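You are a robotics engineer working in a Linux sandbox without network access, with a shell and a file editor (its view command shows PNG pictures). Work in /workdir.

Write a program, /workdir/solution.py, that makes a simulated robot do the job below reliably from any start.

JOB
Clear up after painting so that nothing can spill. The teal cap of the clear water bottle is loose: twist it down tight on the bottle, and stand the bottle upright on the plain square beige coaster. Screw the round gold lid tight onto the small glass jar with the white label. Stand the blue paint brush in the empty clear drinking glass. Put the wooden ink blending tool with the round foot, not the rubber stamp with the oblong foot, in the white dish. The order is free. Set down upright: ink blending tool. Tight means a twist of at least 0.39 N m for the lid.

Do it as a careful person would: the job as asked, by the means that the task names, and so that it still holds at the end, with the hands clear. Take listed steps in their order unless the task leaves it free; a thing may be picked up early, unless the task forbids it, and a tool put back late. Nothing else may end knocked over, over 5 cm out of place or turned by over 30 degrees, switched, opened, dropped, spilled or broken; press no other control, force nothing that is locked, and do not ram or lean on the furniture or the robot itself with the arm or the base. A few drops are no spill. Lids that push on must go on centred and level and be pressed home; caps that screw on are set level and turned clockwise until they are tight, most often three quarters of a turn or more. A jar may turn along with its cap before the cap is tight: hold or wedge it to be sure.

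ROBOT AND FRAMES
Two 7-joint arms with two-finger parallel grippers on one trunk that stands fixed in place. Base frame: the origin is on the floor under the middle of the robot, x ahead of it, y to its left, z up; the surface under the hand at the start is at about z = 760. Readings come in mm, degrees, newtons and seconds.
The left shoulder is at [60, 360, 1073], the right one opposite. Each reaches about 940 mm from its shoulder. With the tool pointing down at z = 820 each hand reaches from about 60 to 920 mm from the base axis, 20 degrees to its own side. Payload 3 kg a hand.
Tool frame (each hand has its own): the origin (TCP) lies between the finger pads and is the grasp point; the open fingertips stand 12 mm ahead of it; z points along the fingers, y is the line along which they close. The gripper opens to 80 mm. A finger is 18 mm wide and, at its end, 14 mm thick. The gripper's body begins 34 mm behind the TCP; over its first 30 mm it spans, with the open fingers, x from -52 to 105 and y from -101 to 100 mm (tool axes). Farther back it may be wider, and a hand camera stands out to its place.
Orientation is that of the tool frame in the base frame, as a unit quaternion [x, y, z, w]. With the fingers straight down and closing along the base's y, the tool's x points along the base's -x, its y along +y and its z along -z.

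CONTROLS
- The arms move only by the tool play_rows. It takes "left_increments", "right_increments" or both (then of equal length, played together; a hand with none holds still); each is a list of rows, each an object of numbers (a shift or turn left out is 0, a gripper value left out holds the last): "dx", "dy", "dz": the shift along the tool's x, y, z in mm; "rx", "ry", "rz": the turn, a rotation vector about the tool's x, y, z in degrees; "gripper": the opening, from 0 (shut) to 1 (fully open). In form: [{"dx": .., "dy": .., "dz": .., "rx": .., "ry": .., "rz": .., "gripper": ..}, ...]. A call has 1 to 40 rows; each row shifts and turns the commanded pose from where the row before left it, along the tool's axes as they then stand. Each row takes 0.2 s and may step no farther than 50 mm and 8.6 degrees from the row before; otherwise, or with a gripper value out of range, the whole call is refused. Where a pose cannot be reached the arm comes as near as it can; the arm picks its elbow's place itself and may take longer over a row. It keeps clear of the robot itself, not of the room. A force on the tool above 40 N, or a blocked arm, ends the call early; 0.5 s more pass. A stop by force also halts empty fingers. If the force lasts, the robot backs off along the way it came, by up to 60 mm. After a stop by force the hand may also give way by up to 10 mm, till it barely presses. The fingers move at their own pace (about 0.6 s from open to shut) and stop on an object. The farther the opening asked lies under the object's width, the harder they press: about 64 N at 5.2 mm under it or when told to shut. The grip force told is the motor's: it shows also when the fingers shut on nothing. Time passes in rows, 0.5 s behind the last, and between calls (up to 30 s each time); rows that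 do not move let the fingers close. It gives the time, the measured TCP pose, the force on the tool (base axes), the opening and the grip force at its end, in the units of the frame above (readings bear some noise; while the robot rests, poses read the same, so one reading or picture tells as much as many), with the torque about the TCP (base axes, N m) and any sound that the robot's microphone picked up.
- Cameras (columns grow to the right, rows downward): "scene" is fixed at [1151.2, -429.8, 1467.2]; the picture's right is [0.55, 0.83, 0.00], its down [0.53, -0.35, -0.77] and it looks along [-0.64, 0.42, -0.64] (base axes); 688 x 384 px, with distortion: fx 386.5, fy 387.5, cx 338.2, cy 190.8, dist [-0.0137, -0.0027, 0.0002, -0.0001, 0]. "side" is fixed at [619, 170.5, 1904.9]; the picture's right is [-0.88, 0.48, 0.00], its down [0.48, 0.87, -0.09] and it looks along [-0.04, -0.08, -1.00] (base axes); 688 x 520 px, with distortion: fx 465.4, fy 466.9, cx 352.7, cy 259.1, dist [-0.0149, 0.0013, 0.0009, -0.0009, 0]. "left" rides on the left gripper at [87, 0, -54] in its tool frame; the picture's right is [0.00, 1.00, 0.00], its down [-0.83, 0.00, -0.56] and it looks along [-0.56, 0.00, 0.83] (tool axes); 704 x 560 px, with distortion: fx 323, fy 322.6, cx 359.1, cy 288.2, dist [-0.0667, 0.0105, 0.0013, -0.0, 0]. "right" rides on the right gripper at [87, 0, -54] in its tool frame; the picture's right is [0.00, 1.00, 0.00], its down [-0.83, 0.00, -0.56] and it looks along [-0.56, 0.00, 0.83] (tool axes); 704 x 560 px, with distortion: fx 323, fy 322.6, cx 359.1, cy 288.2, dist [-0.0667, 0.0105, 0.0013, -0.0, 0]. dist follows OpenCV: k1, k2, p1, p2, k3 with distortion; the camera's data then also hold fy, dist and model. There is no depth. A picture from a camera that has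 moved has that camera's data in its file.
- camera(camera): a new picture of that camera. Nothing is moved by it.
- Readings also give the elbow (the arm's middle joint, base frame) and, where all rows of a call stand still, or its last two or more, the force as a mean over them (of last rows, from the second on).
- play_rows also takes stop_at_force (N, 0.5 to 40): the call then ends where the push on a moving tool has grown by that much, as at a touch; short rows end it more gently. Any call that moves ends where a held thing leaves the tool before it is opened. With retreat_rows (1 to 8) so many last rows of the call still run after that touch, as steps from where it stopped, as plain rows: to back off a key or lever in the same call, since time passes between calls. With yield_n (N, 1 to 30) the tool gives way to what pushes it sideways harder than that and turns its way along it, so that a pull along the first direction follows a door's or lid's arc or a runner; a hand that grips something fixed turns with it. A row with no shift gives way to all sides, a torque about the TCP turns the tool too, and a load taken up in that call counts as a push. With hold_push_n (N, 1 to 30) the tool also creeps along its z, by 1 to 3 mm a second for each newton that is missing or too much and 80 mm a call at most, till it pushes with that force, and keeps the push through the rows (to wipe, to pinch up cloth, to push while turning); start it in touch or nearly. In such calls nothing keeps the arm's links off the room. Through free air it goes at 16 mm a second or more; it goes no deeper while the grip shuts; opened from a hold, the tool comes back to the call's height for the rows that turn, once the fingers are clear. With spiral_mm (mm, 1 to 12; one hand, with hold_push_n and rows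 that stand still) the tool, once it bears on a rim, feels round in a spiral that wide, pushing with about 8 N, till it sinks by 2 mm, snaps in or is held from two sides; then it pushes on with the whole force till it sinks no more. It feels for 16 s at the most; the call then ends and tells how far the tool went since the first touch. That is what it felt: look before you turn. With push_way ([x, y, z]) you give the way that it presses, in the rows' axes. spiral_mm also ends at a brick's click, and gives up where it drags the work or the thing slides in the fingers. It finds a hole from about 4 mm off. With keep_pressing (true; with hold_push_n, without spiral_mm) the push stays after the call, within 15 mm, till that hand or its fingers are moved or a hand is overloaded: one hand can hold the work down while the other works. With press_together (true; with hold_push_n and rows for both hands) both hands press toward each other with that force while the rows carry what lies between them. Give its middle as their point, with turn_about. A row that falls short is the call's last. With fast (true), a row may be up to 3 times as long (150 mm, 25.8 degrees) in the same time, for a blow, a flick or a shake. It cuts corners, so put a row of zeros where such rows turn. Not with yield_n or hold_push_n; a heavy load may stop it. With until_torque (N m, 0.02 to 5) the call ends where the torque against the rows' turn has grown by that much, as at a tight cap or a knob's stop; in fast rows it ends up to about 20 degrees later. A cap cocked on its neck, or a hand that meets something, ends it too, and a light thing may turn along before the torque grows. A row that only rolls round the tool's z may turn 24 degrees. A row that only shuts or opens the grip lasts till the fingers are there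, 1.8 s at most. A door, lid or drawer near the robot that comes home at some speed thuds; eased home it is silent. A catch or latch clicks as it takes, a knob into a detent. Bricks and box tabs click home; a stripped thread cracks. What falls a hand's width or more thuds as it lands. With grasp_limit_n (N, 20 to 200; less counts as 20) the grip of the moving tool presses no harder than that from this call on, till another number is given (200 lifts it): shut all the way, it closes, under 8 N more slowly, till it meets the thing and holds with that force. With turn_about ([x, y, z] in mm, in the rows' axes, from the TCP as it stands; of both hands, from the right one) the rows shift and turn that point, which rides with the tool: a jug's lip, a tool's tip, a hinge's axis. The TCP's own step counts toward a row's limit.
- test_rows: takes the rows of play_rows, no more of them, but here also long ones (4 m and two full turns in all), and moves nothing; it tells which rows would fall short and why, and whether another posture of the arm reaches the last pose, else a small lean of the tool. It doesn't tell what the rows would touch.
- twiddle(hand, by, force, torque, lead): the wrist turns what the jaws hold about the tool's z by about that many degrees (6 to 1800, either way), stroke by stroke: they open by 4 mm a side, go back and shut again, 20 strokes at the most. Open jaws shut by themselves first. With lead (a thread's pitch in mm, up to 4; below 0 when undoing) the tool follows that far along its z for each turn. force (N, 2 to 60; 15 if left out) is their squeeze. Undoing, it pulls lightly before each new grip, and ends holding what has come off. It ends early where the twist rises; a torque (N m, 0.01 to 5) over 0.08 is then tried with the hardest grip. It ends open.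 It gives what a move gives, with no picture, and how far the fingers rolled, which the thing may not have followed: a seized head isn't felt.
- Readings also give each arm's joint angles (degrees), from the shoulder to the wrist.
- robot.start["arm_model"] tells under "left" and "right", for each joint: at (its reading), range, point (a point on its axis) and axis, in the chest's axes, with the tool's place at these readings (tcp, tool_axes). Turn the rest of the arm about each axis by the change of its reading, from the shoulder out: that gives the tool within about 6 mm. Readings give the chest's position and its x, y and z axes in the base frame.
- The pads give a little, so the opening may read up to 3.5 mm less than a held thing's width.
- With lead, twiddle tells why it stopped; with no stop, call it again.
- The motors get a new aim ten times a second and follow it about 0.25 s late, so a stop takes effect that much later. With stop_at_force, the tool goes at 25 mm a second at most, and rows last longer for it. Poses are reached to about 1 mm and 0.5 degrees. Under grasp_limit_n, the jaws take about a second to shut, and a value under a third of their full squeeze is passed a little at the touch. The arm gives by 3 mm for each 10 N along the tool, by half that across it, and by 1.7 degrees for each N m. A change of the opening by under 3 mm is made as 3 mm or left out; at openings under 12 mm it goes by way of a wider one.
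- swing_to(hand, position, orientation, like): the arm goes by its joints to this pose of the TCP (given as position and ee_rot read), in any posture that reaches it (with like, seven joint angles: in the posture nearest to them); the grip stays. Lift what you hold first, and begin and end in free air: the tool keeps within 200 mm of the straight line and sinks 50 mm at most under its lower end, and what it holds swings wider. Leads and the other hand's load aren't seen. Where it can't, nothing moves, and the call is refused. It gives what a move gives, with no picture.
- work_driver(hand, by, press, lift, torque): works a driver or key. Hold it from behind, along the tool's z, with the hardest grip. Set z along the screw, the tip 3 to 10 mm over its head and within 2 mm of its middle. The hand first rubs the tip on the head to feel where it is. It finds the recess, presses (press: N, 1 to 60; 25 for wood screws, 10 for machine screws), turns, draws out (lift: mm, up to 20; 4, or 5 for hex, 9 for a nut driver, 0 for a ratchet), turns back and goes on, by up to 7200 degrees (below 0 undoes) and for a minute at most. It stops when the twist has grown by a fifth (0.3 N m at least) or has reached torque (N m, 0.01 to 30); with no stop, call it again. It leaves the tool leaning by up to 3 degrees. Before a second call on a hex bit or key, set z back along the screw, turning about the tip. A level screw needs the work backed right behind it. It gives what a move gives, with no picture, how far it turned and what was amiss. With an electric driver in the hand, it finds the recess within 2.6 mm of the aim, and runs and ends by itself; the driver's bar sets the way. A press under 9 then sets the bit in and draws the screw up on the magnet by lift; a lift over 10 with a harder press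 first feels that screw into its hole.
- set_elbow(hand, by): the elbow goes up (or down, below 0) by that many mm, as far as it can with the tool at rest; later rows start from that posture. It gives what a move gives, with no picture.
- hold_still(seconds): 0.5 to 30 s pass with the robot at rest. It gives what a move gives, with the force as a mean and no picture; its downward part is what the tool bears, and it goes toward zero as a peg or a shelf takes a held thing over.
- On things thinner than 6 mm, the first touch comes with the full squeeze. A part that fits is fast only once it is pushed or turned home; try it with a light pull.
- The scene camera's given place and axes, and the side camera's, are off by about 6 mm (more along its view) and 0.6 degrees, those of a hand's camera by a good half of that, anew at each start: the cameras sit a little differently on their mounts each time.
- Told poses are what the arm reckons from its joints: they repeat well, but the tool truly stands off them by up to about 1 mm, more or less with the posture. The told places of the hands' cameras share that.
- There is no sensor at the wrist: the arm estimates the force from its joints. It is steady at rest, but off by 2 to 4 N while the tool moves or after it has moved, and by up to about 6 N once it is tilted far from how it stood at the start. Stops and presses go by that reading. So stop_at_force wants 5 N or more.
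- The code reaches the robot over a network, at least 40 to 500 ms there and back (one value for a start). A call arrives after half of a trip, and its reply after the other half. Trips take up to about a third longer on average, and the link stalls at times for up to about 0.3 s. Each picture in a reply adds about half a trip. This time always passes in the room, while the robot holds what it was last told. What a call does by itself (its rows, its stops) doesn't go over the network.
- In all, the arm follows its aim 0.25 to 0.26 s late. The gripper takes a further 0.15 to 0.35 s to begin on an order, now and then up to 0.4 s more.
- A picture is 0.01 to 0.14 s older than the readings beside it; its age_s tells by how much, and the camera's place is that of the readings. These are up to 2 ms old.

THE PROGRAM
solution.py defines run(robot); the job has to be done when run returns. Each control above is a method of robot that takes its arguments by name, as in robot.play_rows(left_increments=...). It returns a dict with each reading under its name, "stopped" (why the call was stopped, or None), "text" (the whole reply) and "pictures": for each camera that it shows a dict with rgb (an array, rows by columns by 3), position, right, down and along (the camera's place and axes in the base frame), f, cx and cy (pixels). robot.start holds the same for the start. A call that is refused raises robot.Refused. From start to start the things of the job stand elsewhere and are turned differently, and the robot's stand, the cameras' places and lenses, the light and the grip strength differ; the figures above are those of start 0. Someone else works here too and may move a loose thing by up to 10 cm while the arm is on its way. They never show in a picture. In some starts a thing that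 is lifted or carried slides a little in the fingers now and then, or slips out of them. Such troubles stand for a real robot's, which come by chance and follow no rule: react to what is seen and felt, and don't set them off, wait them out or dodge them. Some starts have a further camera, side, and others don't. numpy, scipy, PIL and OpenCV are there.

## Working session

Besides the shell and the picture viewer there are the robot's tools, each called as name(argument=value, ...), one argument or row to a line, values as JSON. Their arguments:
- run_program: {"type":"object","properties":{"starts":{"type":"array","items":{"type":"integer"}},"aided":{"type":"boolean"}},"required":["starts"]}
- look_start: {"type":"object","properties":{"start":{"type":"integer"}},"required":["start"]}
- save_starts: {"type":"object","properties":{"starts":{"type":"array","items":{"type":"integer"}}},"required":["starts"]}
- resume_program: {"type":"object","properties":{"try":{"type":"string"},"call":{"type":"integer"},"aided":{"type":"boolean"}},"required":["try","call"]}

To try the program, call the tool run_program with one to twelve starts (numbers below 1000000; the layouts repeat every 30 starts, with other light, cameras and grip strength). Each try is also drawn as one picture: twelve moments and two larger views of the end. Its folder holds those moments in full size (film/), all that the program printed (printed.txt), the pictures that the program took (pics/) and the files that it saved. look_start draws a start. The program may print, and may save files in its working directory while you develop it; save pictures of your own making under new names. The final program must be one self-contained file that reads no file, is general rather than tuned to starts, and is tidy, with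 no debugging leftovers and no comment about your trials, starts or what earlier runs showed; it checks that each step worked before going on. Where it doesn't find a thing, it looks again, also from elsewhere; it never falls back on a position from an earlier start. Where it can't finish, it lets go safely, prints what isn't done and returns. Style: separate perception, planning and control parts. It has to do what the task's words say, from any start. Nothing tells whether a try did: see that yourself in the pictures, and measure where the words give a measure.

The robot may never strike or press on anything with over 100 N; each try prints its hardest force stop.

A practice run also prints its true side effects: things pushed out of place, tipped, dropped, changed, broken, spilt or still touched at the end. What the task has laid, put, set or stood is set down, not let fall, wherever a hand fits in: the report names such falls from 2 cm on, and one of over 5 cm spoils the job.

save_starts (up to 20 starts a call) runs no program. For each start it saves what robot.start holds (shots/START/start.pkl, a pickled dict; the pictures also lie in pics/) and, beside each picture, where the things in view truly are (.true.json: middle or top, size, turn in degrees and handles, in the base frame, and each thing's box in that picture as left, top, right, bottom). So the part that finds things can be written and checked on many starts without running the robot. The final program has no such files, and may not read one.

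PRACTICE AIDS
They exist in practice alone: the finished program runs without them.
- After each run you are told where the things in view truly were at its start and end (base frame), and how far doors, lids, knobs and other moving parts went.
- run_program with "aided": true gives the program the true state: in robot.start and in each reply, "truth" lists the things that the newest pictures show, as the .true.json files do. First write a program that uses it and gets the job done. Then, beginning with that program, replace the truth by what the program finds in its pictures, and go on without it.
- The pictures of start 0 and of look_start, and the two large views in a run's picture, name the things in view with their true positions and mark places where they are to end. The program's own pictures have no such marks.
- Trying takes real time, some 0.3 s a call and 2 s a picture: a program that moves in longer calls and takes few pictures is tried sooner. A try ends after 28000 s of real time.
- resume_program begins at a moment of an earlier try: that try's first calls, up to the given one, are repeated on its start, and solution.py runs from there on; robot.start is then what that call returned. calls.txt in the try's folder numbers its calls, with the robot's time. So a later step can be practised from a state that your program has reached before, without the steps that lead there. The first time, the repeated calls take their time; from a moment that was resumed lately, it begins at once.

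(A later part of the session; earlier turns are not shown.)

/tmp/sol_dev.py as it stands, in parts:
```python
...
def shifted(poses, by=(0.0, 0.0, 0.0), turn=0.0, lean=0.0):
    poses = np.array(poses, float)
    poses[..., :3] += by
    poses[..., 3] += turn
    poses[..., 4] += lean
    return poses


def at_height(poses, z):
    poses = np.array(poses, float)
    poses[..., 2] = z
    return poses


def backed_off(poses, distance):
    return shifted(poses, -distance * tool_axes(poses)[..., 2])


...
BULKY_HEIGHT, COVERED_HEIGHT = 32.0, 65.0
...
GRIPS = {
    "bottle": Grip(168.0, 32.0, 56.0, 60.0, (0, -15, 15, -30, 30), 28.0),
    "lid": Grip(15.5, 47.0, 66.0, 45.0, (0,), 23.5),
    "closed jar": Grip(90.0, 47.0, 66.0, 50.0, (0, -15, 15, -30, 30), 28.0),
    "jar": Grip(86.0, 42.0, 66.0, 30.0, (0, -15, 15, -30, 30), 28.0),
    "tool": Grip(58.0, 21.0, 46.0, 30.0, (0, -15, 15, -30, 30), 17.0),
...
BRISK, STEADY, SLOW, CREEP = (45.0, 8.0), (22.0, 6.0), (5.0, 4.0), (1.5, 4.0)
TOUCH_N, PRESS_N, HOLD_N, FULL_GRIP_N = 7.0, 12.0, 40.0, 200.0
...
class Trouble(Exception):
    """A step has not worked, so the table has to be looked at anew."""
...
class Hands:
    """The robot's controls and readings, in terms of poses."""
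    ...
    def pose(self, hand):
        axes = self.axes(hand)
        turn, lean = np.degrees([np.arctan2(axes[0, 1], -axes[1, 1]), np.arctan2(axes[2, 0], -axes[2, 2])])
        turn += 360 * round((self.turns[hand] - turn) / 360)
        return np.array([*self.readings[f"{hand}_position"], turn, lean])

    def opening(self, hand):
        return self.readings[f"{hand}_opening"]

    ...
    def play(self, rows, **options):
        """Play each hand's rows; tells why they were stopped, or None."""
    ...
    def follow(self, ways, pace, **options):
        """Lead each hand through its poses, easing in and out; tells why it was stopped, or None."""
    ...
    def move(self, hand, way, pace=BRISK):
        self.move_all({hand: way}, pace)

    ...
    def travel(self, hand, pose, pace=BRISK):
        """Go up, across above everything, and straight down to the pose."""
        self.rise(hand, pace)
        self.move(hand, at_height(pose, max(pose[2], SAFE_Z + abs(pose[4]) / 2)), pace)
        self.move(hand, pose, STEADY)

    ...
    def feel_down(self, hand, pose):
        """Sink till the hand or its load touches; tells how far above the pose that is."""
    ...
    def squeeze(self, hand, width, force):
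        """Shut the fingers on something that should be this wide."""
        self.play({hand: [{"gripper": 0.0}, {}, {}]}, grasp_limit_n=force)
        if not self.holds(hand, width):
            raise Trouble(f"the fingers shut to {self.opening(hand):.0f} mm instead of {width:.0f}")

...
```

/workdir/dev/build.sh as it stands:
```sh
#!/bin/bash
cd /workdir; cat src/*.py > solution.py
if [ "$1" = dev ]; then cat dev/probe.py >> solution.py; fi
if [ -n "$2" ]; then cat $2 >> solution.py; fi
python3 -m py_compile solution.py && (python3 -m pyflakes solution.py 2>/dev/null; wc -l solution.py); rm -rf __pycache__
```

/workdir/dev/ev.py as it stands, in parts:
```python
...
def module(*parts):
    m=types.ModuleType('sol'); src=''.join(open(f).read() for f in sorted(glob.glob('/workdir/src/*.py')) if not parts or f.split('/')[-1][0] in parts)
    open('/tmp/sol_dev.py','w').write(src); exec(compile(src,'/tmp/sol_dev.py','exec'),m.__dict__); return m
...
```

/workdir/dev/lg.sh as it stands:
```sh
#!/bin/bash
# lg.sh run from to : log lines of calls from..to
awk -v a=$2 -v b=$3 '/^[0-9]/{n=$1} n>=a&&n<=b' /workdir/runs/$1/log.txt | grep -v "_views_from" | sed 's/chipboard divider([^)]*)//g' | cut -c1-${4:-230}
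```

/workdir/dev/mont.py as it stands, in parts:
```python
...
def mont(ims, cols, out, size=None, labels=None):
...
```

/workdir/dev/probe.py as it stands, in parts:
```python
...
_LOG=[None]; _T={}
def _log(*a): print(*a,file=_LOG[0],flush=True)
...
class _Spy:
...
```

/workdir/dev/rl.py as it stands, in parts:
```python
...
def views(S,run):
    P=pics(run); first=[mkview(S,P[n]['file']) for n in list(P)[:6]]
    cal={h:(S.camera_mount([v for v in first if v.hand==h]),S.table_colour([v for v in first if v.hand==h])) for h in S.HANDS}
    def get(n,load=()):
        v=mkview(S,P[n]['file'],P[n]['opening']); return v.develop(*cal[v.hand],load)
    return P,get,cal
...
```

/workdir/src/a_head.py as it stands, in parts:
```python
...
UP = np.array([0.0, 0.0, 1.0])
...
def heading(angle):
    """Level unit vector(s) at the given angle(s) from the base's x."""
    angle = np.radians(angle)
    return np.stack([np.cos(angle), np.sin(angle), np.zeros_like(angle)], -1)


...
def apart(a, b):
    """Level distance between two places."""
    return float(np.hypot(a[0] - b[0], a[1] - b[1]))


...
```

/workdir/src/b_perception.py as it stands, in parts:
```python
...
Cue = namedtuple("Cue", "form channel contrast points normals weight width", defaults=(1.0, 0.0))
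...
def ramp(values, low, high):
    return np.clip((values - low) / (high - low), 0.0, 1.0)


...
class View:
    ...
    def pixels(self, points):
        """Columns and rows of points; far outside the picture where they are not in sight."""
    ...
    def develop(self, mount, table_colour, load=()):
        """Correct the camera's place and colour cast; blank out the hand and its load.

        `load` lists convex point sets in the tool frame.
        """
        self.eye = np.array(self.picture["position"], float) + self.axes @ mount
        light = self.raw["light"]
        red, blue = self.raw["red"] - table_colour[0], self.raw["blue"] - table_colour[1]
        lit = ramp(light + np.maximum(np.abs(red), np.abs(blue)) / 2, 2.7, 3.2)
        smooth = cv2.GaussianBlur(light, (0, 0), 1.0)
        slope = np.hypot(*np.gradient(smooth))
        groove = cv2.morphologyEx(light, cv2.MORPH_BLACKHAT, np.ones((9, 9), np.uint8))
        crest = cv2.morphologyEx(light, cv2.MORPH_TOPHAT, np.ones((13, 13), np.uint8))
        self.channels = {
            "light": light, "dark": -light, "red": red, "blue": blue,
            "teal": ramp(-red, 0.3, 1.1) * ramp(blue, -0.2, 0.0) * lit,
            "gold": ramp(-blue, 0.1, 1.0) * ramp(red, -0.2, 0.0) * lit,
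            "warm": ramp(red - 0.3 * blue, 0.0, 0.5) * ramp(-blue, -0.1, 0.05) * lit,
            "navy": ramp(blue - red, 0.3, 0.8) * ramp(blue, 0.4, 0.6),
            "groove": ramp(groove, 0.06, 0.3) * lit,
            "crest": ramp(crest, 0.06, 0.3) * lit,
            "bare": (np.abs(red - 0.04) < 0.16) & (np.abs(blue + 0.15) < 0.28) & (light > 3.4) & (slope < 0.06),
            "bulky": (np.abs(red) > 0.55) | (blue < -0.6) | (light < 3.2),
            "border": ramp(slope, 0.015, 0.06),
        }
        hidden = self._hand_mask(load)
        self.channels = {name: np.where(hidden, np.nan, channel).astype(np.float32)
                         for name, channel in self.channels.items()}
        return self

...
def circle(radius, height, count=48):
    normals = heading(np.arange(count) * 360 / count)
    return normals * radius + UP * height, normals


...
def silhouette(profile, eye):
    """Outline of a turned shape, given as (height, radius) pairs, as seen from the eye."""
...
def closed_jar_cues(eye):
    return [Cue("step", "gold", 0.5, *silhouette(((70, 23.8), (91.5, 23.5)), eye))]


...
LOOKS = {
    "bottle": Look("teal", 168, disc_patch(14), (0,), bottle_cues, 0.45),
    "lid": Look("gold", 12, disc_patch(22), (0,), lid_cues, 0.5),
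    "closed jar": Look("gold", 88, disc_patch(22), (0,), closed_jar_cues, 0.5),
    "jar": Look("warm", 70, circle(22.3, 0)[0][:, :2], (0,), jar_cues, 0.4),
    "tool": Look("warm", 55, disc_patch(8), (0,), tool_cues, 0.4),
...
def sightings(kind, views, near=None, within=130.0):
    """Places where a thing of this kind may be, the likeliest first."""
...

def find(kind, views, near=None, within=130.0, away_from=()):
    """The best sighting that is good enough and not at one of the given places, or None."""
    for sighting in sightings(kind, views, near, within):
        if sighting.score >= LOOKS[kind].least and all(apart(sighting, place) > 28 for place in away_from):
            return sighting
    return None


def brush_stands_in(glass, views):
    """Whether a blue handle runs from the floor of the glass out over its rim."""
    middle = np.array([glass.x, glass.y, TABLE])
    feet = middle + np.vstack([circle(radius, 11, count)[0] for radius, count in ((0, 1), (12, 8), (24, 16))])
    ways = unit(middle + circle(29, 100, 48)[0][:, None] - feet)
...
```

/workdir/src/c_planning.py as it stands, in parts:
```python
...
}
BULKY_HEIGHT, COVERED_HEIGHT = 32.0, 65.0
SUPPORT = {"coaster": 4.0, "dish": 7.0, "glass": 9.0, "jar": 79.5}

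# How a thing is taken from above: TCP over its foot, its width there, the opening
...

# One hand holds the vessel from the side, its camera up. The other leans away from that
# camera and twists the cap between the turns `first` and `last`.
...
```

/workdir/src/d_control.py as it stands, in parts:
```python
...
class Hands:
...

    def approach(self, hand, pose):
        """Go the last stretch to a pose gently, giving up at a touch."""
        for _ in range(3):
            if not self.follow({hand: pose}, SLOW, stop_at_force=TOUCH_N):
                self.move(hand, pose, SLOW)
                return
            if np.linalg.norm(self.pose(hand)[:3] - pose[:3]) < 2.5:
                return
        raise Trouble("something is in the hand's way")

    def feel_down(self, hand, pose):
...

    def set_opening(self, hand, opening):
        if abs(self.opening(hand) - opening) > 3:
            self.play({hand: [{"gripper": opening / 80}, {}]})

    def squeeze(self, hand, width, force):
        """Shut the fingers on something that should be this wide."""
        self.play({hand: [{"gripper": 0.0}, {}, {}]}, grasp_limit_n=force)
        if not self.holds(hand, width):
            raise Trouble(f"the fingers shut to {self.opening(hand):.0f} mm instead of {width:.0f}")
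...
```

```bash
cd /workdir; grep -v _views_from runs/008_start1/log.txt | sed 's/ F[^J]*o[0-9.]*//g; s/chipboard.*//' | cut -c1-200
```

```text
START bottle(481 31 844 -88 0) coaster(522 123 762 -84 0) jar(483 -287 804 141 0) brush(650 -334 764 -87 0) tool(599 -123 795 47 0) dish(514 264 776 -94 0) cap(481 31 926 -88 0) lid(570 -220 767 -90 0
rest [10.3, -19.1, 8.3, 138.7, 3.1, 60.3, 16.6] [[-164.0, 164.0], [-99.0, 99.0], [-164.0, 164.0], [6.0, 174.0], [-164.0, 164.0], [-33.0, 179.0], [-209.0, 119.0]]
1 2s _run_module_as_main._run_code  L[629.5 120.3 1124.9|180 15] 
   j [0.6, 12.1, -2.8, 92.5, 0.2, 90.5, -2.3] [206.9, -362.2, 1365.2]
2 4s _run_module_as_main._run_code  L[630.0 289.6 1125.1|180 15] 
   j [10.2, 15.4, 4.0, 88.2, 2.2, 90.9, 13.9] [220.2, -324.9, 1356.0]
3 6s _run_module_as_main._run_code  L[629.8 460.1 1125.4|180 15] 
   j [20.7, 29.2, 9.1, 67.9, 2.9, 96.4, 29.3] [266.0, -267.9, 1308.9]
4 10s _run_code.move  R[329.9 -600.3 1119.0|180 0] J-9 -40 -27 144 -18 73 -25 
5 13s _run_code.move  L[329.2 598.7 1120.1|180 -0] J-17 -39 -21 145 -13 72 -29 
6 17s _run_code.move  R[484.6 -324.6 1050.5|90 83] J-8 2 -16 138 68 100 37 
7 19s _run_code.move  R[485.8 -345.5 899.2|90 83] 
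8 21s _run_code.move  R[484.6 -324.4 1051.6|90 83] 
9 26s _run_code.move  R[331.6 -600.4 1119.7|180 -0] J-10 -40 -27 144 -17 73 -26 
real 28.14504861831665
10 29s _run_module_as_main._run_code  L[631.3 121.0 1125.4|180 15] J10 21 14 80 1 93 24 R[629.8 -380.2 1124.8|180 15] J7 12 -10 93 1 90 -3 
   j [6.7, 12.0, -9.5, 92.9, 1.1, 90.1, -2.9] [206.0, -357.1, 1365.1]
11 31s _run_module_as_main._run_code  L[629.5 291.3 1124.6|180 15] 
   j [15.5, 15.5, -2.4, 87.9, 4.0, 91.3, 12.9] [219.0, -319.0, 1355.0]
12 33s _run_module_as_main._run_code  L[630.5 459.0 1126.3|180 15] 
   j [24.8, 28.7, 3.3, 68.4, 5.3, 96.4, 27.7] [261.0, -262.1, 1311.1]
13 37s _run_code.move  R[329.3 -599.9 1119.4|180 0] J-3 -42 -32 144 -22 75 -22 
14 40s _run_code.move  L[329.0 598.4 1120.4|180 -0] J-23 -37 -15 145 -10 71 -32 
15 45s _run_code.move  R[485.6 -325.6 1052.6|90 83] J-0 2 -23 137 68 100 37 
16 47s _run_code.move  R[484.6 -344.0 899.8|90 83] 
17 48s _run_code.move  R[484.9 -325.2 1050.8|90 83] 
18 53s _run_code.move  R[329.4 -598.7 1120.1|180 -0] J-3 -43 -32 144 -22 75 -21 
real 29.413379192352295
19 57s _run_module_as_main._run_code  L[629.1 120.2 1125.6|180 15] J5 22 20 80 -1 93 25 R[629.3 -379.5 1125.1|180 15] J14 12 -18 93 3 90 -4 
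   j [14.2, 12.4, -17.9, 92.8, 2.8, 90.4, -4.4] [207.0, -349.2, 1365.1]
20 58s _run_module_as_main._run_code  L[630.2 290.2 1123.7|180 15] 
   j [22.6, 15.5, -10.5, 88.1, 5.8, 91.3, 11.3] [215.9, -311.0, 1355.9]
21 60s _run_module_as_main._run_code  L[630.3 460.0 1125.4|180 15] 
   j [32.6, 29.0, -7.8, 68.2, 10.1, 96.6, 25.5] [255.0, -249.0, 1309.9]
22 65s _run_code.move  R[330.5 -601.5 1119.5|180 -0] J4 -46 -37 144 -26 77 -18 
23 67s _run_code.move  L[329.4 599.5 1119.3|180 0] J-31 -36 -9 145 -6 71 -37 
real 18.757152318954468
24 69s _run_module_as_main._run_code  L[330.0 600.3 1120.0|180 -0] J4 -46 -37 144 -26 77 -17 
25 70s _run_module_as_main._run_code  R[330.3 -600.3 1120.1|180 -0] J-2 -43 -33 144 -22 75 -21 
```

```bash
cd /workdir && cat > /tmp/t.py <<'EOF'
import sys; sys.path.insert(0,'/workdir/dev')
from rl import *
S=module(); P,get,cal=views(S,'007_start1'); print(cal)
def crop(v,c,curves,half=70,ch=None,k=4):
    u,w=v.pixels(np.array([c])); u0,w0=int(u[0])-half,int(w[0])-half
    im=v.picture['rgb'] if ch is None else cv2.cvtColor((np.nan_to_num(v.channels[ch]).clip(0,1)*255).astype('uint8'),cv2.COLOR_GRAY2RGB)
    im=cv2.resize(im[w0:w0+2*half,u0:u0+2*half],None,fx=k,fy=k,interpolation=cv2.INTER_CUBIC)
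    if ch is None: im=(255*(im/255.)**0.7).astype('uint8')
    for p in curves:
        for a,b in zip(*v.pixels(p)): cv2.circle(im,(int((a-u0+.5)*k),int((b-w0+.5)*k)),1,(0,128,255),-1)
    return im
ims=[]
v=get(140); t=np.array([483,-287,760.])
cs=[t+S.circle(24,70)[0],t+S.circle(21,70)[0]]
ims+=[crop(v,t+[0,0,65],cs,55,ch) for ch in (None,'warm','gold')]
v=get(166); t=np.array([485,-281.5,760.])
cs=[t+S.silhouette(((70, 23.8), (91.5, 23.5)),v.eye-t)[0]]
ims+=[crop(v,t+[0,0,80],cs,70,ch) for ch in (None,'warm','gold')]
mont(ims,3,'/tmp/a.png',(420,420))
EOF
python3 /tmp/t.py
```

```text
{'left': (array([ 0.75  ,  1.5   , -0.1875]), [0.03731996566057205, -0.3264894187450409]), 'right': (array([-1.875 ,  0.6875, -2.25  ]), [0.15591119229793549, -0.4094618558883667])}
```

View /tmp/a.png

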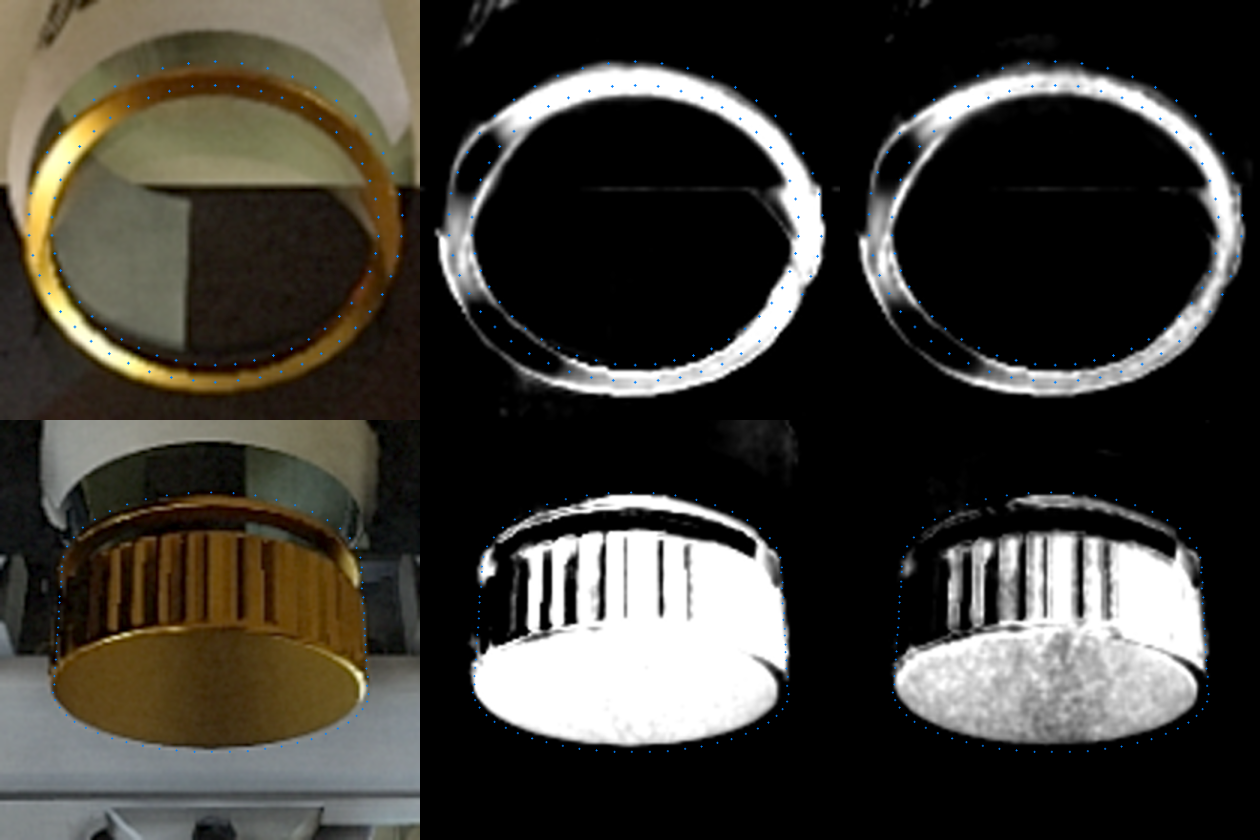

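```bash
cd /workdir && cat > dev/ed.py <<'EOF'
def sub(part,*pairs):
    import glob
    p=glob.glob(f'/workdir/src/{part}_*.py')[0]; s=open(p).read()
    for a,b in zip(pairs[::2],pairs[1::2]):
        assert s.count(a)==1,(s.count(a),a)
        s=s.replace(a,b)
    open(p,'w').write(s)
def fn(part,name,new):
    """replace the def/class called name (any indent) by new text"""
    import glob,re
    p=glob.glob(f'/workdir/src/{part}_*.py')[0]; L=open(p).read().split('\n')
    idx=[i for i,l in enumerate(L) if re.match(r'\s*(def|class) '+name+r'\b',l)]; assert len(idx)==1,(name,idx)
    i=idx[0]; ind=len(L[i])-len(L[i].lstrip()); j=i+1
    while j<len(L) and (not L[j].strip() or len(L[j])-len(L[j].lstrip())>ind): j+=1
    k=j
    while not L[k-1].strip(): k-=1
    L[i:(k if new else j)]=new.strip('\n').split('\n') if new else []
    open(p,'w').write('\n'.join(L))
EOF
cat > /tmp/e.py <<'EOF'
import sys; sys.path.insert(0,'/workdir/dev')
from ed import *
sub('b','''    return [Cue("step", "gold", 0.5, *silhouette(((70, 23.8), (91.5, 23.5)), eye))]''',
'''    return [Cue("step", "gold", 0.4, *silhouette(((77, 23.5), (91.5, 23.5)), eye))]''',
'''            "gold": ramp(-blue, 0.1, 1.0) * ramp(red, -0.2, 0.0) * lit,
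''','''            "gold": cv2.morphologyEx(gold, cv2.MORPH_CLOSE, np.ones((1, 5), np.uint8)),
''','''        self.channels = {
            "light"''','''        gold = ramp(-blue, 0.1, 1.0) * ramp(red, -0.2, 0.0) * lit
        self.channels = {
            "light"''')
fn('b','find','''
def find(kind, views, near=None, within=130.0, away_from=()):
    """The best sighting that is good enough and not at one of the given places, or None.

    Less is asked of a thing that is expected within a small area.
    """
    least = LOOKS[kind].least * (0.75 if within < 30 else 1.0)
    for sighting in sightings(kind, views, near, within):
        if sighting.score >= least and all(apart(sighting, place) > 28 for place in away_from):
            return sighting
    return None
''')
sub('c','''# One hand holds the vessel from the side''','''def hooking_way(seat, lean):
    """Poses that tip the held lid, hook its low side over the jar's neck and level it again."""
    height, low_side = GRIPS["lid"].height, -np.sign(lean) * heading(seat[3])
    on_rim = shifted(seat, (LID_DEPTH - height) * UP)
    stations = ((3.5, 6.0, 1.0), (3.5, 0.8, 1.0), (-1.5, -2.0, 1.0), (0.0, -4.0, 0.6), (0.0, -5.5, 0.0))
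    return backed_off([shifted(on_rim, aside * low_side + over * UP, lean=share * lean)
                       for aside, over, share in stations], height)


# One hand holds the vessel from the side''','''BULKY_HEIGHT, COVERED_HEIGHT = 32.0, 65.0
''','''BULKY_HEIGHT, COVERED_HEIGHT = 32.0, 65.0
LID_DEPTH = 8.5
''')
fn('d','approach','''
    def approach(self, hand, pose):
        """Go the last stretch to a pose gently, giving up at a touch."""
        for _ in range(3):
            self.follow({hand: pose}, SLOW, stop_at_force=TOUCH_N)
            if np.linalg.norm(self.pose(hand)[:3] - pose[:3]) < 1.8:
                return
        if np.linalg.norm(self.pose(hand)[:3] - pose[:3]) > 3.0:
            raise Trouble("something is in the hand's way")
''')
fn('d','set_opening','''
    def set_opening(self, hand, opening):
        """Open or narrow the empty hand; a grip is first eased, so that the thing stays where it is."""
        now = self.opening(hand)
        easing = [{"gripper": min(now + 5, 80) / 80}, {}] if self.readings[f"{hand}_grasp_force"] > 5 else []
        if abs(now - opening) > 3:
            self.play({hand: easing + [{"gripper": opening / 80}]})
''')
EOF
python3 /tmp/e.py; cat > /tmp/x.py <<'EOF'

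def run(robot):
    _LOG[0]=open('log.txt','w'); r=_Spy(robot); H=Hands(r); h='right'
    lid=_T['lid']; g=np.array([lid[0],lid[1],775.5,180,0])
    H.set_opening(h,66); H.travel(h,shifted(g,30*UP)); H.approach(h,g); H.squeeze(h,47,45); gz=H.pose(h)[2]
    H.move(h,at_height(g,900)); H.move(h,[*_T['jar'][:2],900,300,0])
    for lean,dx,dy in [(0,0,0),(0,0,0),(6,0,0),(6,2.5,0),(6,-2.5,0),(6,0,2),(6,0,-2),(6,2,2),(6,-2,-2),(6,0,3.5),(6,0,-3.5),(9,0,0),(9,0,3),(9,0,-3),(9,4,0),(9,-4,0),(-6,2,2),(-6,-2,-2)]:
        seat=np.array([*_T['jar'][:2],gz+79.5,300,0]); seat[:3]+=dx*heading(300)+dy*heading(390)
        _log('  TRIAL',lean,dx,dy)
        if lean:
            way=hooking_way(seat,lean); H.move(h,way[0],SLOW); H.follow({h:way[1:]},(1.5,1.5),stop_at_force=10)
        else: H.move(h,shifted(seat,12*UP),SLOW)
        _log('  RESULT',round(H.feel_down(h,seat),1))
        H.move(h,shifted(seat,15*UP),SLOW)
EOF
dev/build.sh dev /tmp/x.py
```

```text
1543 solution.py
```

run_program(
  starts=[1,10],
  aided=true,
)

```text
start 1: the program ran to its end; ended at 177 s after 77 calls; force stops 0; side effects: bead jar/cap is still touched; picture: runs/009_start1/film.png
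truly, at the start (base frame, mm): water bottle middle [481.0, 31.0, 844.0], turned -88.0 degrees; chipboard blank middle [522.0, 123.0, 762.0], turned -84.0 degrees; clip jar middle [483.0, -287.0, 804.0], turned 141.0 degrees; paint brush middle [650.0, -334.0, 764.0], turned -87.0 degrees; water jar top [639.0, 127.0, 769.0], turned 122.0 degrees; ink blending tool middle [599.0, -123.0, 795.0], turned 47.0 degrees; sponge dish middle [514.0, 264.0, 776.0], turned -94.0 degrees; lid middle [481.0, 31.0, 926.0], turned -88.0 degrees; lid middle [570.0, -220.0, 767.0], turned -90.0 degrees; brush water glass middle [639.0, 127.0, 810.0], turned 122.0 degrees; ink pad lid middle [790.0, 110.0, 776.0], turned -90.0 degrees; ink pad lid middle [790.0, 220.0, 776.0], turned -90.0 degrees; ink pad middle [790.0, 110.0, 768.0], turned -90.0 degrees; ink pad middle [790.0, 220.0, 768.0], turned -90.0 degrees; rubber stamp middle [790.0, 10.0, 792.0], turned -90.0 degrees
truly, at the end (base frame, mm): water bottle middle [481.0, 31.0, 844.0], turned -88.0 degrees; chipboard blank middle [522.0, 123.0, 762.0], turned -84.0 degrees; clip jar middle [479.0, -288.0, 819.0], turned 140.0 degrees; paint brush middle [650.0, -334.0, 764.0], turned -87.0 degrees; water jar top [639.0, 127.0, 769.0], turned 122.0 degrees; ink blending tool middle [599.0, -123.0, 795.0], turned 47.0 degrees; sponge dish middle [514.0, 264.0, 776.0], turned -94.0 degrees; lid middle [479.0, -288.0, 862.0], turned 30.0 degrees; lid middle [481.0, 31.0, 926.0], turned -88.0 degrees; brush water glass middle [639.0, 127.0, 810.0], turned 122.0 degrees; washi tape roll middle [800.0, -470.0, 767.0], turned -90.0 degrees; chipboard divider middle [865.0, -244.0, 761.0], turned -90.0 degrees; ink pad lid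 middle [790.0, 110.0, 776.0], turned -90.0 degrees; chipboard divider middle [865.0, -354.0, 761.0], turned -92.0 degrees; ink pad lid middle [790.0, 220.0, 776.0], turned -90.0 degrees; ink pad middle [790.0, 110.0, 768.0], turned -90.0 degrees

start 10: the program ran to its end; ended at 184 s after 77 calls; force stops 0; side effects: bead jar/cap is still touched; picture: runs/009_start10/film.png
truly, at the start (base frame, mm): water bottle middle [611.0, 36.0, 844.0], turned -141.0 degrees; chipboard blank middle [498.0, 118.0, 762.0], turned 94.0 degrees; clip jar middle [477.0, -56.0, 804.0], turned 7.0 degrees; paint brush middle [664.0, -266.0, 764.0], turned -30.0 degrees; water jar top [576.0, 276.0, 769.0], turned -151.0 degrees; ink blending tool middle [710.0, -28.0, 795.0], turned -46.0 degrees; sponge dish middle [597.0, 522.0, 776.0], turned 178.0 degrees; lid middle [611.0, 36.0, 926.0], turned -141.0 degrees; brush water glass middle [576.0, 276.0, 810.0], turned -151.0 degrees; lid middle [570.0, -170.0, 767.0], turned -90.0 degrees; sponge middle [745.0, 445.0, 776.0]; ink pad lid middle [790.0, 270.0, 776.0], turned -90.0 degrees
truly, at the end (base frame, mm): water bottle middle [611.0, 36.0, 844.0], turned -141.0 degrees; chipboard blank middle [498.0, 118.0, 762.0], turned 94.0 degrees; clip jar middle [478.0, -67.0, 820.0], turned 7.0 degrees; paint brush middle [647.0, -288.0, 764.0], turned -36.0 degrees; water jar top [576.0, 276.0, 769.0], turned -151.0 degrees; ink blending tool middle [710.0, -28.0, 795.0], turned -46.0 degrees; sponge dish middle [597.0, 522.0, 776.0], turned 178.0 degrees; lid middle [478.0, -67.0, 863.0], turned 30.0 degrees; lid middle [611.0, 36.0, 926.0], turned -141.0 degrees; rubber stamp middle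 [790.0, 60.0, 792.0], turned -90.0 degrees; brush water glass middle [576.0, 276.0, 810.0], turned -151.0 degrees; ink pad lid middle [790.0, 160.0, 776.0], turned -90.0 degrees; ink pad middle [790.0, 160.0, 768.0], turned -90.0 degrees; chipboard divider middle [865.0, -84.0, 761.0], turned -88.0 degrees; chipboard divider middle [865.0, -194.0, 761.0], turned -90.0 degrees; sponge middle [745.0, 445.0, 776.0]
```

```bash
cd /workdir; for d in runs/009_start*; do awk '/TRIAL/{printf "%s %s %s:",$2,$3,$4; t=1} t&&/TOUCH/{printf " T"} t&&match($0,/jar\([^)]*\)/){printf " %s",substr($0,RSTART+3,RLENGTH-3)} /RESULT/{print " =>",$2; t=0}' $d/log.txt; done
```

```text
0 0 0: T (482 -288 804 141 0) => 0.0
0 0 0: (483 -287 816 141 0) T (483 -288 804 141 0) => -0.2
6 0 0: (483 -287 818 140 6) (483 -287 807 141 0) T (484 -287 804 141 0) => -0.3
6 2.5 0: (483 -289 819 141 6) (485 -290 807 140 0) T (485 -290 804 140 0) => 0.0
6 -2.5 0: (482 -287 818 140 5) (483 -287 808 141 0) T (484 -287 804 141 0) => 0.1
6 0 2: (485 -286 818 141 6) (485 -285 807 141 0) T (485 -285 804 141 0) => -0.1
6 0 -2: (482 -286 818 141 6) (482 -286 808 140 0) T (482 -286 804 140 0) => -0.1
6 2 2: (485 -288 818 141 6) (484 -286 807 140 1) T (484 -287 804 140 0) => -0.1
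6 -2 -2: (482 -286 818 140 5) (483 -286 807 140 0) T (483 -287 804 140 0) => -0.2
6 0 3.5: (485 -285 819 140 6) (485 -285 807 141 1) T (486 -285 804 141 0) => 0.1
6 0 -3.5: (482 -286 818 140 6) (482 -286 807 141 0) T (482 -286 804 140 0) => -0.1
9 0 0: (483 -288 819 140 9) (482 -286 807 140 0) T (482 -286 804 140 0) => -0.1
9 0 3: (485 -286 819 141 8) (485 -285 807 140 0) T (484 -285 804 140 0) => 0.0
9 0 -3: (483 -287 819 141 9) (481 -286 806 140 0) T (482 -285 804 141 0) => 0.0
9 4 0: (483 -291 819 141 9) (483 -290 806 141 0) T (484 -291 804 141 0) => 0.0
9 -4 0: (481 -289 819 140 8) (480 -288 807 141 1) T (481 -288 804 141 0) => 0.1
-6 2 2: (482 -288 819 141 6) (482 -288 807 141 0) T (482 -288 804 141 1) => 0.0
-6 -2 -2: (479 -288 819 141 6) (479 -287 807 140 0) T (479 -287 804 140 0) => 0.1
0 0 0: T => -0.2
0 0 0: (477 -57 816 7 0) T (477 -57 804 7 0) => -0.1
6 0 0: (477 -58 818 7 6) (477 -58 807 7 0) T (478 -57 804 7 0) => -0.2
6 2.5 0: (478 -61 819 7 6) (479 -61 808 7 0) T (479 -60 804 7 0) => -0.2
6 -2.5 0: (477 -60 819 7 6) (477 -59 808 7 0) T (477 -58 804 7 0) => 0.0
6 0 2: (479 -59 818 7 6) (479 -59 808 7 0) T (479 -60 804 7 0) => 0.0
6 0 -2: (477 -61 818 7 6) (477 -61 807 7 0) T (478 -60 804 7 0) => -0.2
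6 2 2: (481 -63 819 7 6) (481 -62 808 7 0) T (481 -62 804 7 0) => 0.1
6 -2 -2: (479 -62 819 7 6) (478 -62 807 7 0) T (479 -61 804 7 0) => -0.1
6 0 3.5: (481 -60 819 7 6) (482 -61 807 7 0) T (482 -62 804 7 0) => -0.2
6 0 -3.5: (478 -63 819 7 6) (478 -62 807 7 0) T (478 -62 804 7 0) => 0.1
9 0 0: (480 -64 819 8 9) (479 -63 806 7 0) T (479 -63 804 7 1) => 0.2
9 0 3: (483 -63 818 7 9) (482 -62 808 7 0) T (482 -61 804 7 0) => -0.2
9 0 -3: (480 -67 819 7 9) (479 -64 807 7 0) T (478 -65 804 7 0) => -0.1
9 4 0: (482 -71 820 7 9) (481 -69 806 7 0) T (482 -69 804 7 0) => 0.0
9 -4 0: (481 -68 820 7 9) (480 -66 807 7 0) T (479 -66 804 7 0) => 0.0
-6 2 2: (482 -67 818 7 6) (482 -67 807 7 0) T (482 -67 804 7 0) => 0.1
-6 -2 -2: (478 -66 819 7 6) (479 -67 807 7 0) T (479 -66 804 7 0) => 0.0
```

```bash
cd /workdir
python3 - <<'EOF'
s=open('/tmp/x.py').read()
import re
s=re.sub(r"in \[\(0,0,0\).*\]:","in [(0,1,0),(0,0,1),(6,0,0),(6,2.5,0),(6,-2.5,0),(6,0,2),(6,2,-2),(6,-2,-2),(6,0,3.5),(9,0,-3),(9,4,0),(9,-4,0),(-6,2,2)]:",s)
s=s.replace("""        H.move(h,shifted(seat,15*UP),SLOW)
""","""        if H.pose(h)[2]<seat[2]+3: H.play({h:[{'rz':-8}]*6},hold_push_n=6)
        H.move(h,shifted(H.pose(h),15*UP),SLOW); H.move(h,shifted(seat,15*UP),STEADY); _log('  LIFTED',_T['jar'])
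""")
open('/tmp/x.py','w').write(s)
EOF
dev/build.sh dev /tmp/x.py
```

```text
1544 solution.py
```

run_program(
  starts=[1],
  aided=true,
)

```text
start 1: the program ran to its end; ended at 188 s after 83 calls; force stops 0; side effects: bead jar/cap is still touched; picture: runs/010_start1/film.png
truly, at the start (base frame, mm): water bottle middle [481.0, 31.0, 844.0], turned -88.0 degrees; chipboard blank middle [522.0, 123.0, 762.0], turned -84.0 degrees; clip jar middle [483.0, -287.0, 804.0], turned 141.0 degrees; paint brush middle [650.0, -334.0, 764.0], turned -87.0 degrees; water jar top [639.0, 127.0, 769.0], turned 122.0 degrees; ink blending tool middle [599.0, -123.0, 795.0], turned 47.0 degrees; sponge dish middle [514.0, 264.0, 776.0], turned -94.0 degrees; lid middle [481.0, 31.0, 926.0], turned -88.0 degrees; lid middle [570.0, -220.0, 767.0], turned -90.0 degrees; brush water glass middle [639.0, 127.0, 810.0], turned 122.0 degrees; ink pad lid middle [790.0, 110.0, 776.0], turned -90.0 degrees; ink pad lid middle [790.0, 220.0, 776.0], turned -90.0 degrees; ink pad middle [790.0, 110.0, 768.0], turned -90.0 degrees; ink pad middle [790.0, 220.0, 768.0], turned -90.0 degrees; rubber stamp middle [790.0, 10.0, 792.0], turned -90.0 degrees
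truly, at the end (base frame, mm): water bottle middle [481.0, 31.0, 844.0], turned -88.0 degrees; chipboard blank middle [522.0, 123.0, 762.0], turned -84.0 degrees; clip jar middle [484.0, -290.0, 819.0], turned 138.0 degrees; paint brush middle [650.0, -334.0, 764.0], turned -87.0 degrees; water jar top [639.0, 127.0, 769.0], turned 122.0 degrees; ink blending tool middle [599.0, -123.0, 795.0], turned 47.0 degrees; sponge dish middle [514.0, 264.0, 776.0], turned -94.0 degrees; lid middle [485.0, -290.0, 862.0], turned 30.0 degrees; lid middle [481.0, 31.0, 926.0], turned -88.0 degrees; brush water glass middle [639.0, 127.0, 810.0], turned 122.0 degrees; washi tape roll middle [800.0, -470.0, 767.0], turned -90.0 degrees; chipboard divider middle [865.0, -244.0, 761.0], turned -90.0 degrees; chipboard divider middle [865.0, -354.0, 761.0], turned -92.0 degrees; ink pad lid middle [790.0, 110.0, 776.0], turned -90.0 degrees; ink pad lid middle [790.0, 220.0, 776.0], turned -90.0 degrees; ink pad middle [790.0, 110.0, 768.0], turned -90.0 degrees
```

```bash
cd /workdir; for d in runs/010_start*; do awk '/TRIAL/{printf "%s %s %s:",$2,$3,$4; t=1} t&&/TOUCH/{printf " T"} t&&match($0,/jar\([^)]*\)/){printf " %s",substr($0,RSTART+3,RLENGTH-3)} /RESULT/{printf " => %s",$2; t=0} /LIFTED/{print}' $d/log.txt; done
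```

```text
0 1 0: T T => 7.6  LIFTED (483.0, -287.0, 804.0, 141.0, 0)
0 0 1: T T => 8.7  LIFTED (483.0, -287.0, 804.0, 141.0, 0)
6 0 0: T (482 -286 804 141 1) => 0.1  LIFTED (483.0, -288.0, 820.0, 138.0, 0)
6 2.5 0: (484 -291 819 138 6) (484 -290 806 138 0) T (484 -290 804 138 0) => 0.0  LIFTED (485.0, -290.0, 820.0, 138.0, 0)
6 -2.5 0: (483 -288 818 138 6) (484 -288 807 138 0) T (484 -288 804 138 0) => 0.0  LIFTED (484.0, -288.0, 820.0, 138.0, 0)
6 0 2: (486 -288 819 138 6) (486 -286 807 138 0) T (486 -287 804 138 0) => 0.0  LIFTED (486.0, -287.0, 819.0, 138.0, 0)
6 2 -2: (485 -289 819 138 6) (486 -291 808 138 0) T (486 -290 804 138 0) => -0.1  LIFTED (485.0, -290.0, 819.0, 139.0, 0)
6 -2 -2: (483 -289 818 138 6) (481 -289 807 138 0) T (482 -289 804 138 0) => -0.1  LIFTED (482.0, -288.0, 819.0, 138.0, 0)
6 0 3.5: (485 -287 819 138 6) (485 -286 807 138 0) T (485 -286 804 138 0) => 0.0  LIFTED (485.0, -286.0, 820.0, 138.0, 0)
9 0 -3: (484 -289 819 138 9) (482 -287 807 138 0) T (482 -287 804 138 0) => -0.1  LIFTED (482.0, -288.0, 820.0, 138.0, 0)
9 4 0: (485 -293 818 138 9) (484 -292 808 138 0) T (484 -292 804 138 0) => -0.2  LIFTED (484.0, -292.0, 819.0, 138.0, 0)
9 -4 0: (484 -290 819 138 9) (481 -289 807 138 1) T (481 -289 804 138 0) => -0.2  LIFTED (482.0, -289.0, 819.0, 138.0, 0)
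-6 2 2: (484 -290 818 138 6) (485 -290 808 138 0) T (484 -290 804 138 0) => 0.0  LIFTED (484.0, -290.0, 819.0, 138.0, 0)
```

```bash
cd /workdir && cat > /tmp/x.py <<'EOF'

def run(robot):
    _LOG[0]=open('log.txt','w'); r=_Spy(robot); H=Hands(r); h='right'
    lid=_T['lid']; g=np.array([lid[0],lid[1],775.5,180,0])
    H.set_opening(h,66); H.travel(h,shifted(g,30*UP)); H.approach(h,g); H.squeeze(h,47,45); gz=H.pose(h)[2]
    H.move(h,at_height(g,900)); H.move(h,[*_T['jar'][:2],900,300,0])
    for lean,dx,dy in [(6,2.5,0),(6,-2.5,0),(6,0,2),(6,2,-2),(6,-2,-2),(6,0,3.5),(9,0,0),(9,0,-2),(9,0,3.5),(9,4,0),(9,-3,0),(9,-2,2),(9,2,2),(-9,2,-2)]:
        seat=np.array([*_T['jar'][:2],gz+79.5,300,0]); seat[:3]+=dx*heading(300)+dy*heading(390)
        _log('  TRIAL',lean,dx,dy)
        way=hooking_way(seat,lean); way[-1,2]+=1.5; H.move(h,way[0],SLOW); H.follow({h:way[1:]},(1.5,2.5),stop_at_force=10)
        _log('  RESULT',round(H.pose(h)[2]-seat[2],1))
        H.move(h,shifted(H.pose(h),10*UP),STEADY); _log('  LIFTED',_T['jar'])
        if _T['jar'][2]>808: break
EOF
dev/build.sh dev /tmp/x.py
```

```text
1542 solution.py
```

run_program(
  starts=[1],
  aided=true,
)

```text
start 1: the program ran to its end; ended at 106 s after 49 calls; force stops 0; side effects: bead jar/cap is still touched; picture: runs/011_start1/film.png
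truly, at the start (base frame, mm): water bottle middle [481.0, 31.0, 844.0], turned -88.0 degrees; chipboard blank middle [522.0, 123.0, 762.0], turned -84.0 degrees; clip jar middle [483.0, -287.0, 804.0], turned 141.0 degrees; paint brush middle [650.0, -334.0, 764.0], turned -87.0 degrees; water jar top [639.0, 127.0, 769.0], turned 122.0 degrees; ink blending tool middle [599.0, -123.0, 795.0], turned 47.0 degrees; sponge dish middle [514.0, 264.0, 776.0], turned -94.0 degrees; lid middle [481.0, 31.0, 926.0], turned -88.0 degrees; lid middle [570.0, -220.0, 767.0], turned -90.0 degrees; brush water glass middle [639.0, 127.0, 810.0], turned 122.0 degrees; ink pad lid middle [790.0, 110.0, 776.0], turned -90.0 degrees; ink pad lid middle [790.0, 220.0, 776.0], turned -90.0 degrees; ink pad middle [790.0, 110.0, 768.0], turned -90.0 degrees; ink pad middle [790.0, 220.0, 768.0], turned -90.0 degrees; rubber stamp middle [790.0, 10.0, 792.0], turned -90.0 degrees
truly, at the end (base frame, mm): water bottle middle [481.0, 31.0, 844.0], turned -88.0 degrees; chipboard blank middle [522.0, 123.0, 762.0], turned -84.0 degrees; clip jar middle [484.0, -287.0, 804.0], turned 140.0 degrees; paint brush middle [650.0, -334.0, 764.0], turned -87.0 degrees; water jar top [639.0, 127.0, 769.0], turned 122.0 degrees; ink blending tool middle [599.0, -123.0, 795.0], turned 47.0 degrees; sponge dish middle [514.0, 264.0, 776.0], turned -94.0 degrees; lid middle [483.0, -290.0, 862.0], turned 30.0 degrees; lid middle [481.0, 31.0, 926.0], turned -88.0 degrees; brush water glass middle [639.0, 127.0, 810.0], turned 122.0 degrees; washi tape roll middle [800.0, -470.0, 767.0], turned -90.0 degrees; chipboard divider middle [865.0, -244.0, 761.0], turned -90.0 degrees; chipboard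 divider middle [865.0, -354.0, 761.0], turned -92.0 degrees; ink pad lid middle [790.0, 110.0, 776.0], turned -90.0 degrees; ink pad lid middle [790.0, 220.0, 776.0], turned -90.0 degrees; ink pad middle [790.0, 110.0, 768.0], turned -90.0 degrees
```

```bash
cd /workdir; for d in runs/011_start*; do awk '/TRIAL/{printf "%s %s %s:",$2,$3,$4; t=1} t&&/TOUCH/{printf " T"} t&&match($0,/jar\([^)]*\)/){printf " %s",substr($0,RSTART+3,RLENGTH-3)} t&&match($0,/F[-0-9 ]* Tz/){f=substr($0,RSTART,RLENGTH-3)} /RESULT/{printf " %s => %s",f,$2; t=0} /LIFTED/{print}' $d/log.txt; done
```

```text
6 2.5 0: (483 -288 804 141 1) F-2 2 2 => 4.9  LIFTED (483.0, -287.0, 804.0, 141.0, 0)
6 -2.5 0: (483 -287 804 140 1) F-1 -0 1 => 4.3  LIFTED (483.0, -287.0, 804.0, 140.0, 0)
6 0 2: T (484 -287 804 141 1) F-2 0 0 => 8.6  LIFTED (483.0, -287.0, 804.0, 141.0, 0)
6 2 -2: T (483 -287 804 140 0) F0 1 -0 => 8.6  LIFTED (483.0, -287.0, 804.0, 140.0, 0)
6 -2 -2: (484 -287 804 140 1) F-1 -0 9 => 7.9  LIFTED (483.0, -287.0, 804.0, 140.0, 0)
6 0 3.5: T (484 -287 804 140 1) F-2 1 3 => 9.2  LIFTED (483.0, -287.0, 804.0, 140.0, 0)
9 0 0: F-0 0 -0 => 3.8  LIFTED (483.0, -287.0, 804.0, 140.0, 0)
9 0 -2: T (483 -288 804 140 0) F1 1 -1 => 6.3  LIFTED (483.0, -287.0, 804.0, 140.0, 0)
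9 0 3.5: (484 -287 804 140 1) F-2 0 2 => 3.6  LIFTED (483.0, -287.0, 804.0, 140.0, 0)
9 4 0: (484 -288 805 140 2) F-1 1 -0 => 3.9  LIFTED (484.0, -287.0, 804.0, 140.0, 0)
9 -3 0: (483 -287 804 140 1) F-1 -0 0 => 4.2  LIFTED (483.0, -287.0, 804.0, 140.0, 0)
9 -2 2: (483 -286 804 140 1) F0 1 0 => 3.9  LIFTED (484.0, -287.0, 804.0, 140.0, 0)
9 2 2: T F0 -0 1 => 8.6  LIFTED (484.0, -287.0, 804.0, 140.0, 0)
-9 2 -2: (483 -288 804 140 1) F0 1 -0 => 4.4  LIFTED (484.0, -287.0, 804.0, 140.0, 0)
```

```bash
cd /workdir && cat > /tmp/x.py <<'EOF'

def hook(seat, lean, spin):
    height, low_side = GRIPS["lid"].height, -np.sign(lean) * heading(seat[3])
    on_rim = shifted(seat, (LID_DEPTH - height) * UP); o=21*np.sin(np.radians(abs(lean)))-1.8
    stations = ((4.5, o+4, 1,0), (4.5, o, 1,0), (-3.5, o, 1,0), (-3.5, -0.5, 1,.6), (-2.5, -3, 0.3,1), (0.0, -4, 0.0,1))
    return backed_off([shifted(on_rim, aside * low_side + over * UP, lean=share * lean,turn=t*spin)
                       for aside, over, share,t in stations], height)
def run(robot):
    _LOG[0]=open('log.txt','w'); r=_Spy(robot); H=Hands(r); h='right'
    lid=_T['lid']; g=np.array([lid[0],lid[1],775.5,180,0])
    H.set_opening(h,66); H.travel(h,shifted(g,30*UP)); H.approach(h,g); H.squeeze(h,47,45); gz=H.pose(h)[2]
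    H.move(h,at_height(g,900)); H.move(h,[*_T['jar'][:2],900,300,0])
    for lean,spin in [(12,0),(18,0)]:
      for dx,dy in [(0,2),(0,-2),(2,2),(2,-2),(-2,2),(-2,-2),(0,3.5),(0,-3.5)]:
        seat=np.array([*_T['jar'][:2],gz+79.5,300,0]); seat[:3]+=dx*heading(300)+dy*heading(390)
        _log('  TRIAL',lean,dx,dy)
        way=hook(seat,lean,spin); H.move(h,way[0],STEADY); H.follow({h:way[1:]},(1.5,3),stop_at_force=10)
        _log('  RESULT',round(H.pose(h)[2]-seat[2],1))
        H.move(h,shifted(H.pose(h),12*UP),STEADY); _log('  LIFTED',_T['jar'],_T['lid'])
        if _T['jar'][2]>808: return
EOF
dev/build.sh dev /tmp/x.py
```

```text
1549 solution.py
```

run_program(
  starts=[1],
  aided=true,
)

```text
start 1: the program ran to its end; ended at 138 s after 55 calls; force stops 0; side effects: bead jar/cap is still touched; picture: runs/012_start1/film.png
truly, at the start (base frame, mm): water bottle middle [481.0, 31.0, 844.0], turned -88.0 degrees; chipboard blank middle [522.0, 123.0, 762.0], turned -84.0 degrees; clip jar middle [483.0, -287.0, 804.0], turned 141.0 degrees; paint brush middle [650.0, -334.0, 764.0], turned -87.0 degrees; water jar top [639.0, 127.0, 769.0], turned 122.0 degrees; ink blending tool middle [599.0, -123.0, 795.0], turned 47.0 degrees; sponge dish middle [514.0, 264.0, 776.0], turned -94.0 degrees; lid middle [481.0, 31.0, 926.0], turned -88.0 degrees; lid middle [570.0, -220.0, 767.0], turned -90.0 degrees; brush water glass middle [639.0, 127.0, 810.0], turned 122.0 degrees; ink pad lid middle [790.0, 110.0, 776.0], turned -90.0 degrees; ink pad lid middle [790.0, 220.0, 776.0], turned -90.0 degrees; ink pad middle [790.0, 110.0, 768.0], turned -90.0 degrees; ink pad middle [790.0, 220.0, 768.0], turned -90.0 degrees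; rubber stamp middle [790.0, 10.0, 792.0], turned -90.0 degrees
truly, at the end (base frame, mm): water bottle middle [481.0, 31.0, 844.0], turned -88.0 degrees; chipboard blank middle [522.0, 123.0, 762.0], turned -84.0 degrees; clip jar middle [483.0, -288.0, 804.0], turned 141.0 degrees; paint brush middle [650.0, -334.0, 764.0], turned -87.0 degrees; water jar top [639.0, 127.0, 769.0], turned 122.0 degrees; ink blending tool middle [599.0, -123.0, 795.0], turned 47.0 degrees; sponge dish middle [514.0, 264.0, 776.0], turned -94.0 degrees; lid middle [479.0, -289.0, 863.0], turned 30.0 degrees; lid middle [481.0, 31.0, 926.0], turned -88.0 degrees; brush water glass middle [639.0, 127.0, 810.0], turned 122.0 degrees; washi tape roll middle [800.0, -470.0, 767.0], turned -90.0 degrees; chipboard divider middle [865.0, -244.0, 761.0], turned -90.0 degrees; chipboard divider middle [865.0, -354.0, 761.0], turned -92.0 degrees; ink pad lid middle [790.0, 110.0, 776.0], turned -90.0 degrees; ink pad lid middle [790.0, 220.0, 776.0], turned -90.0 degrees; ink pad middle [790.0, 110.0, 768.0], turned -90.0 degrees
```

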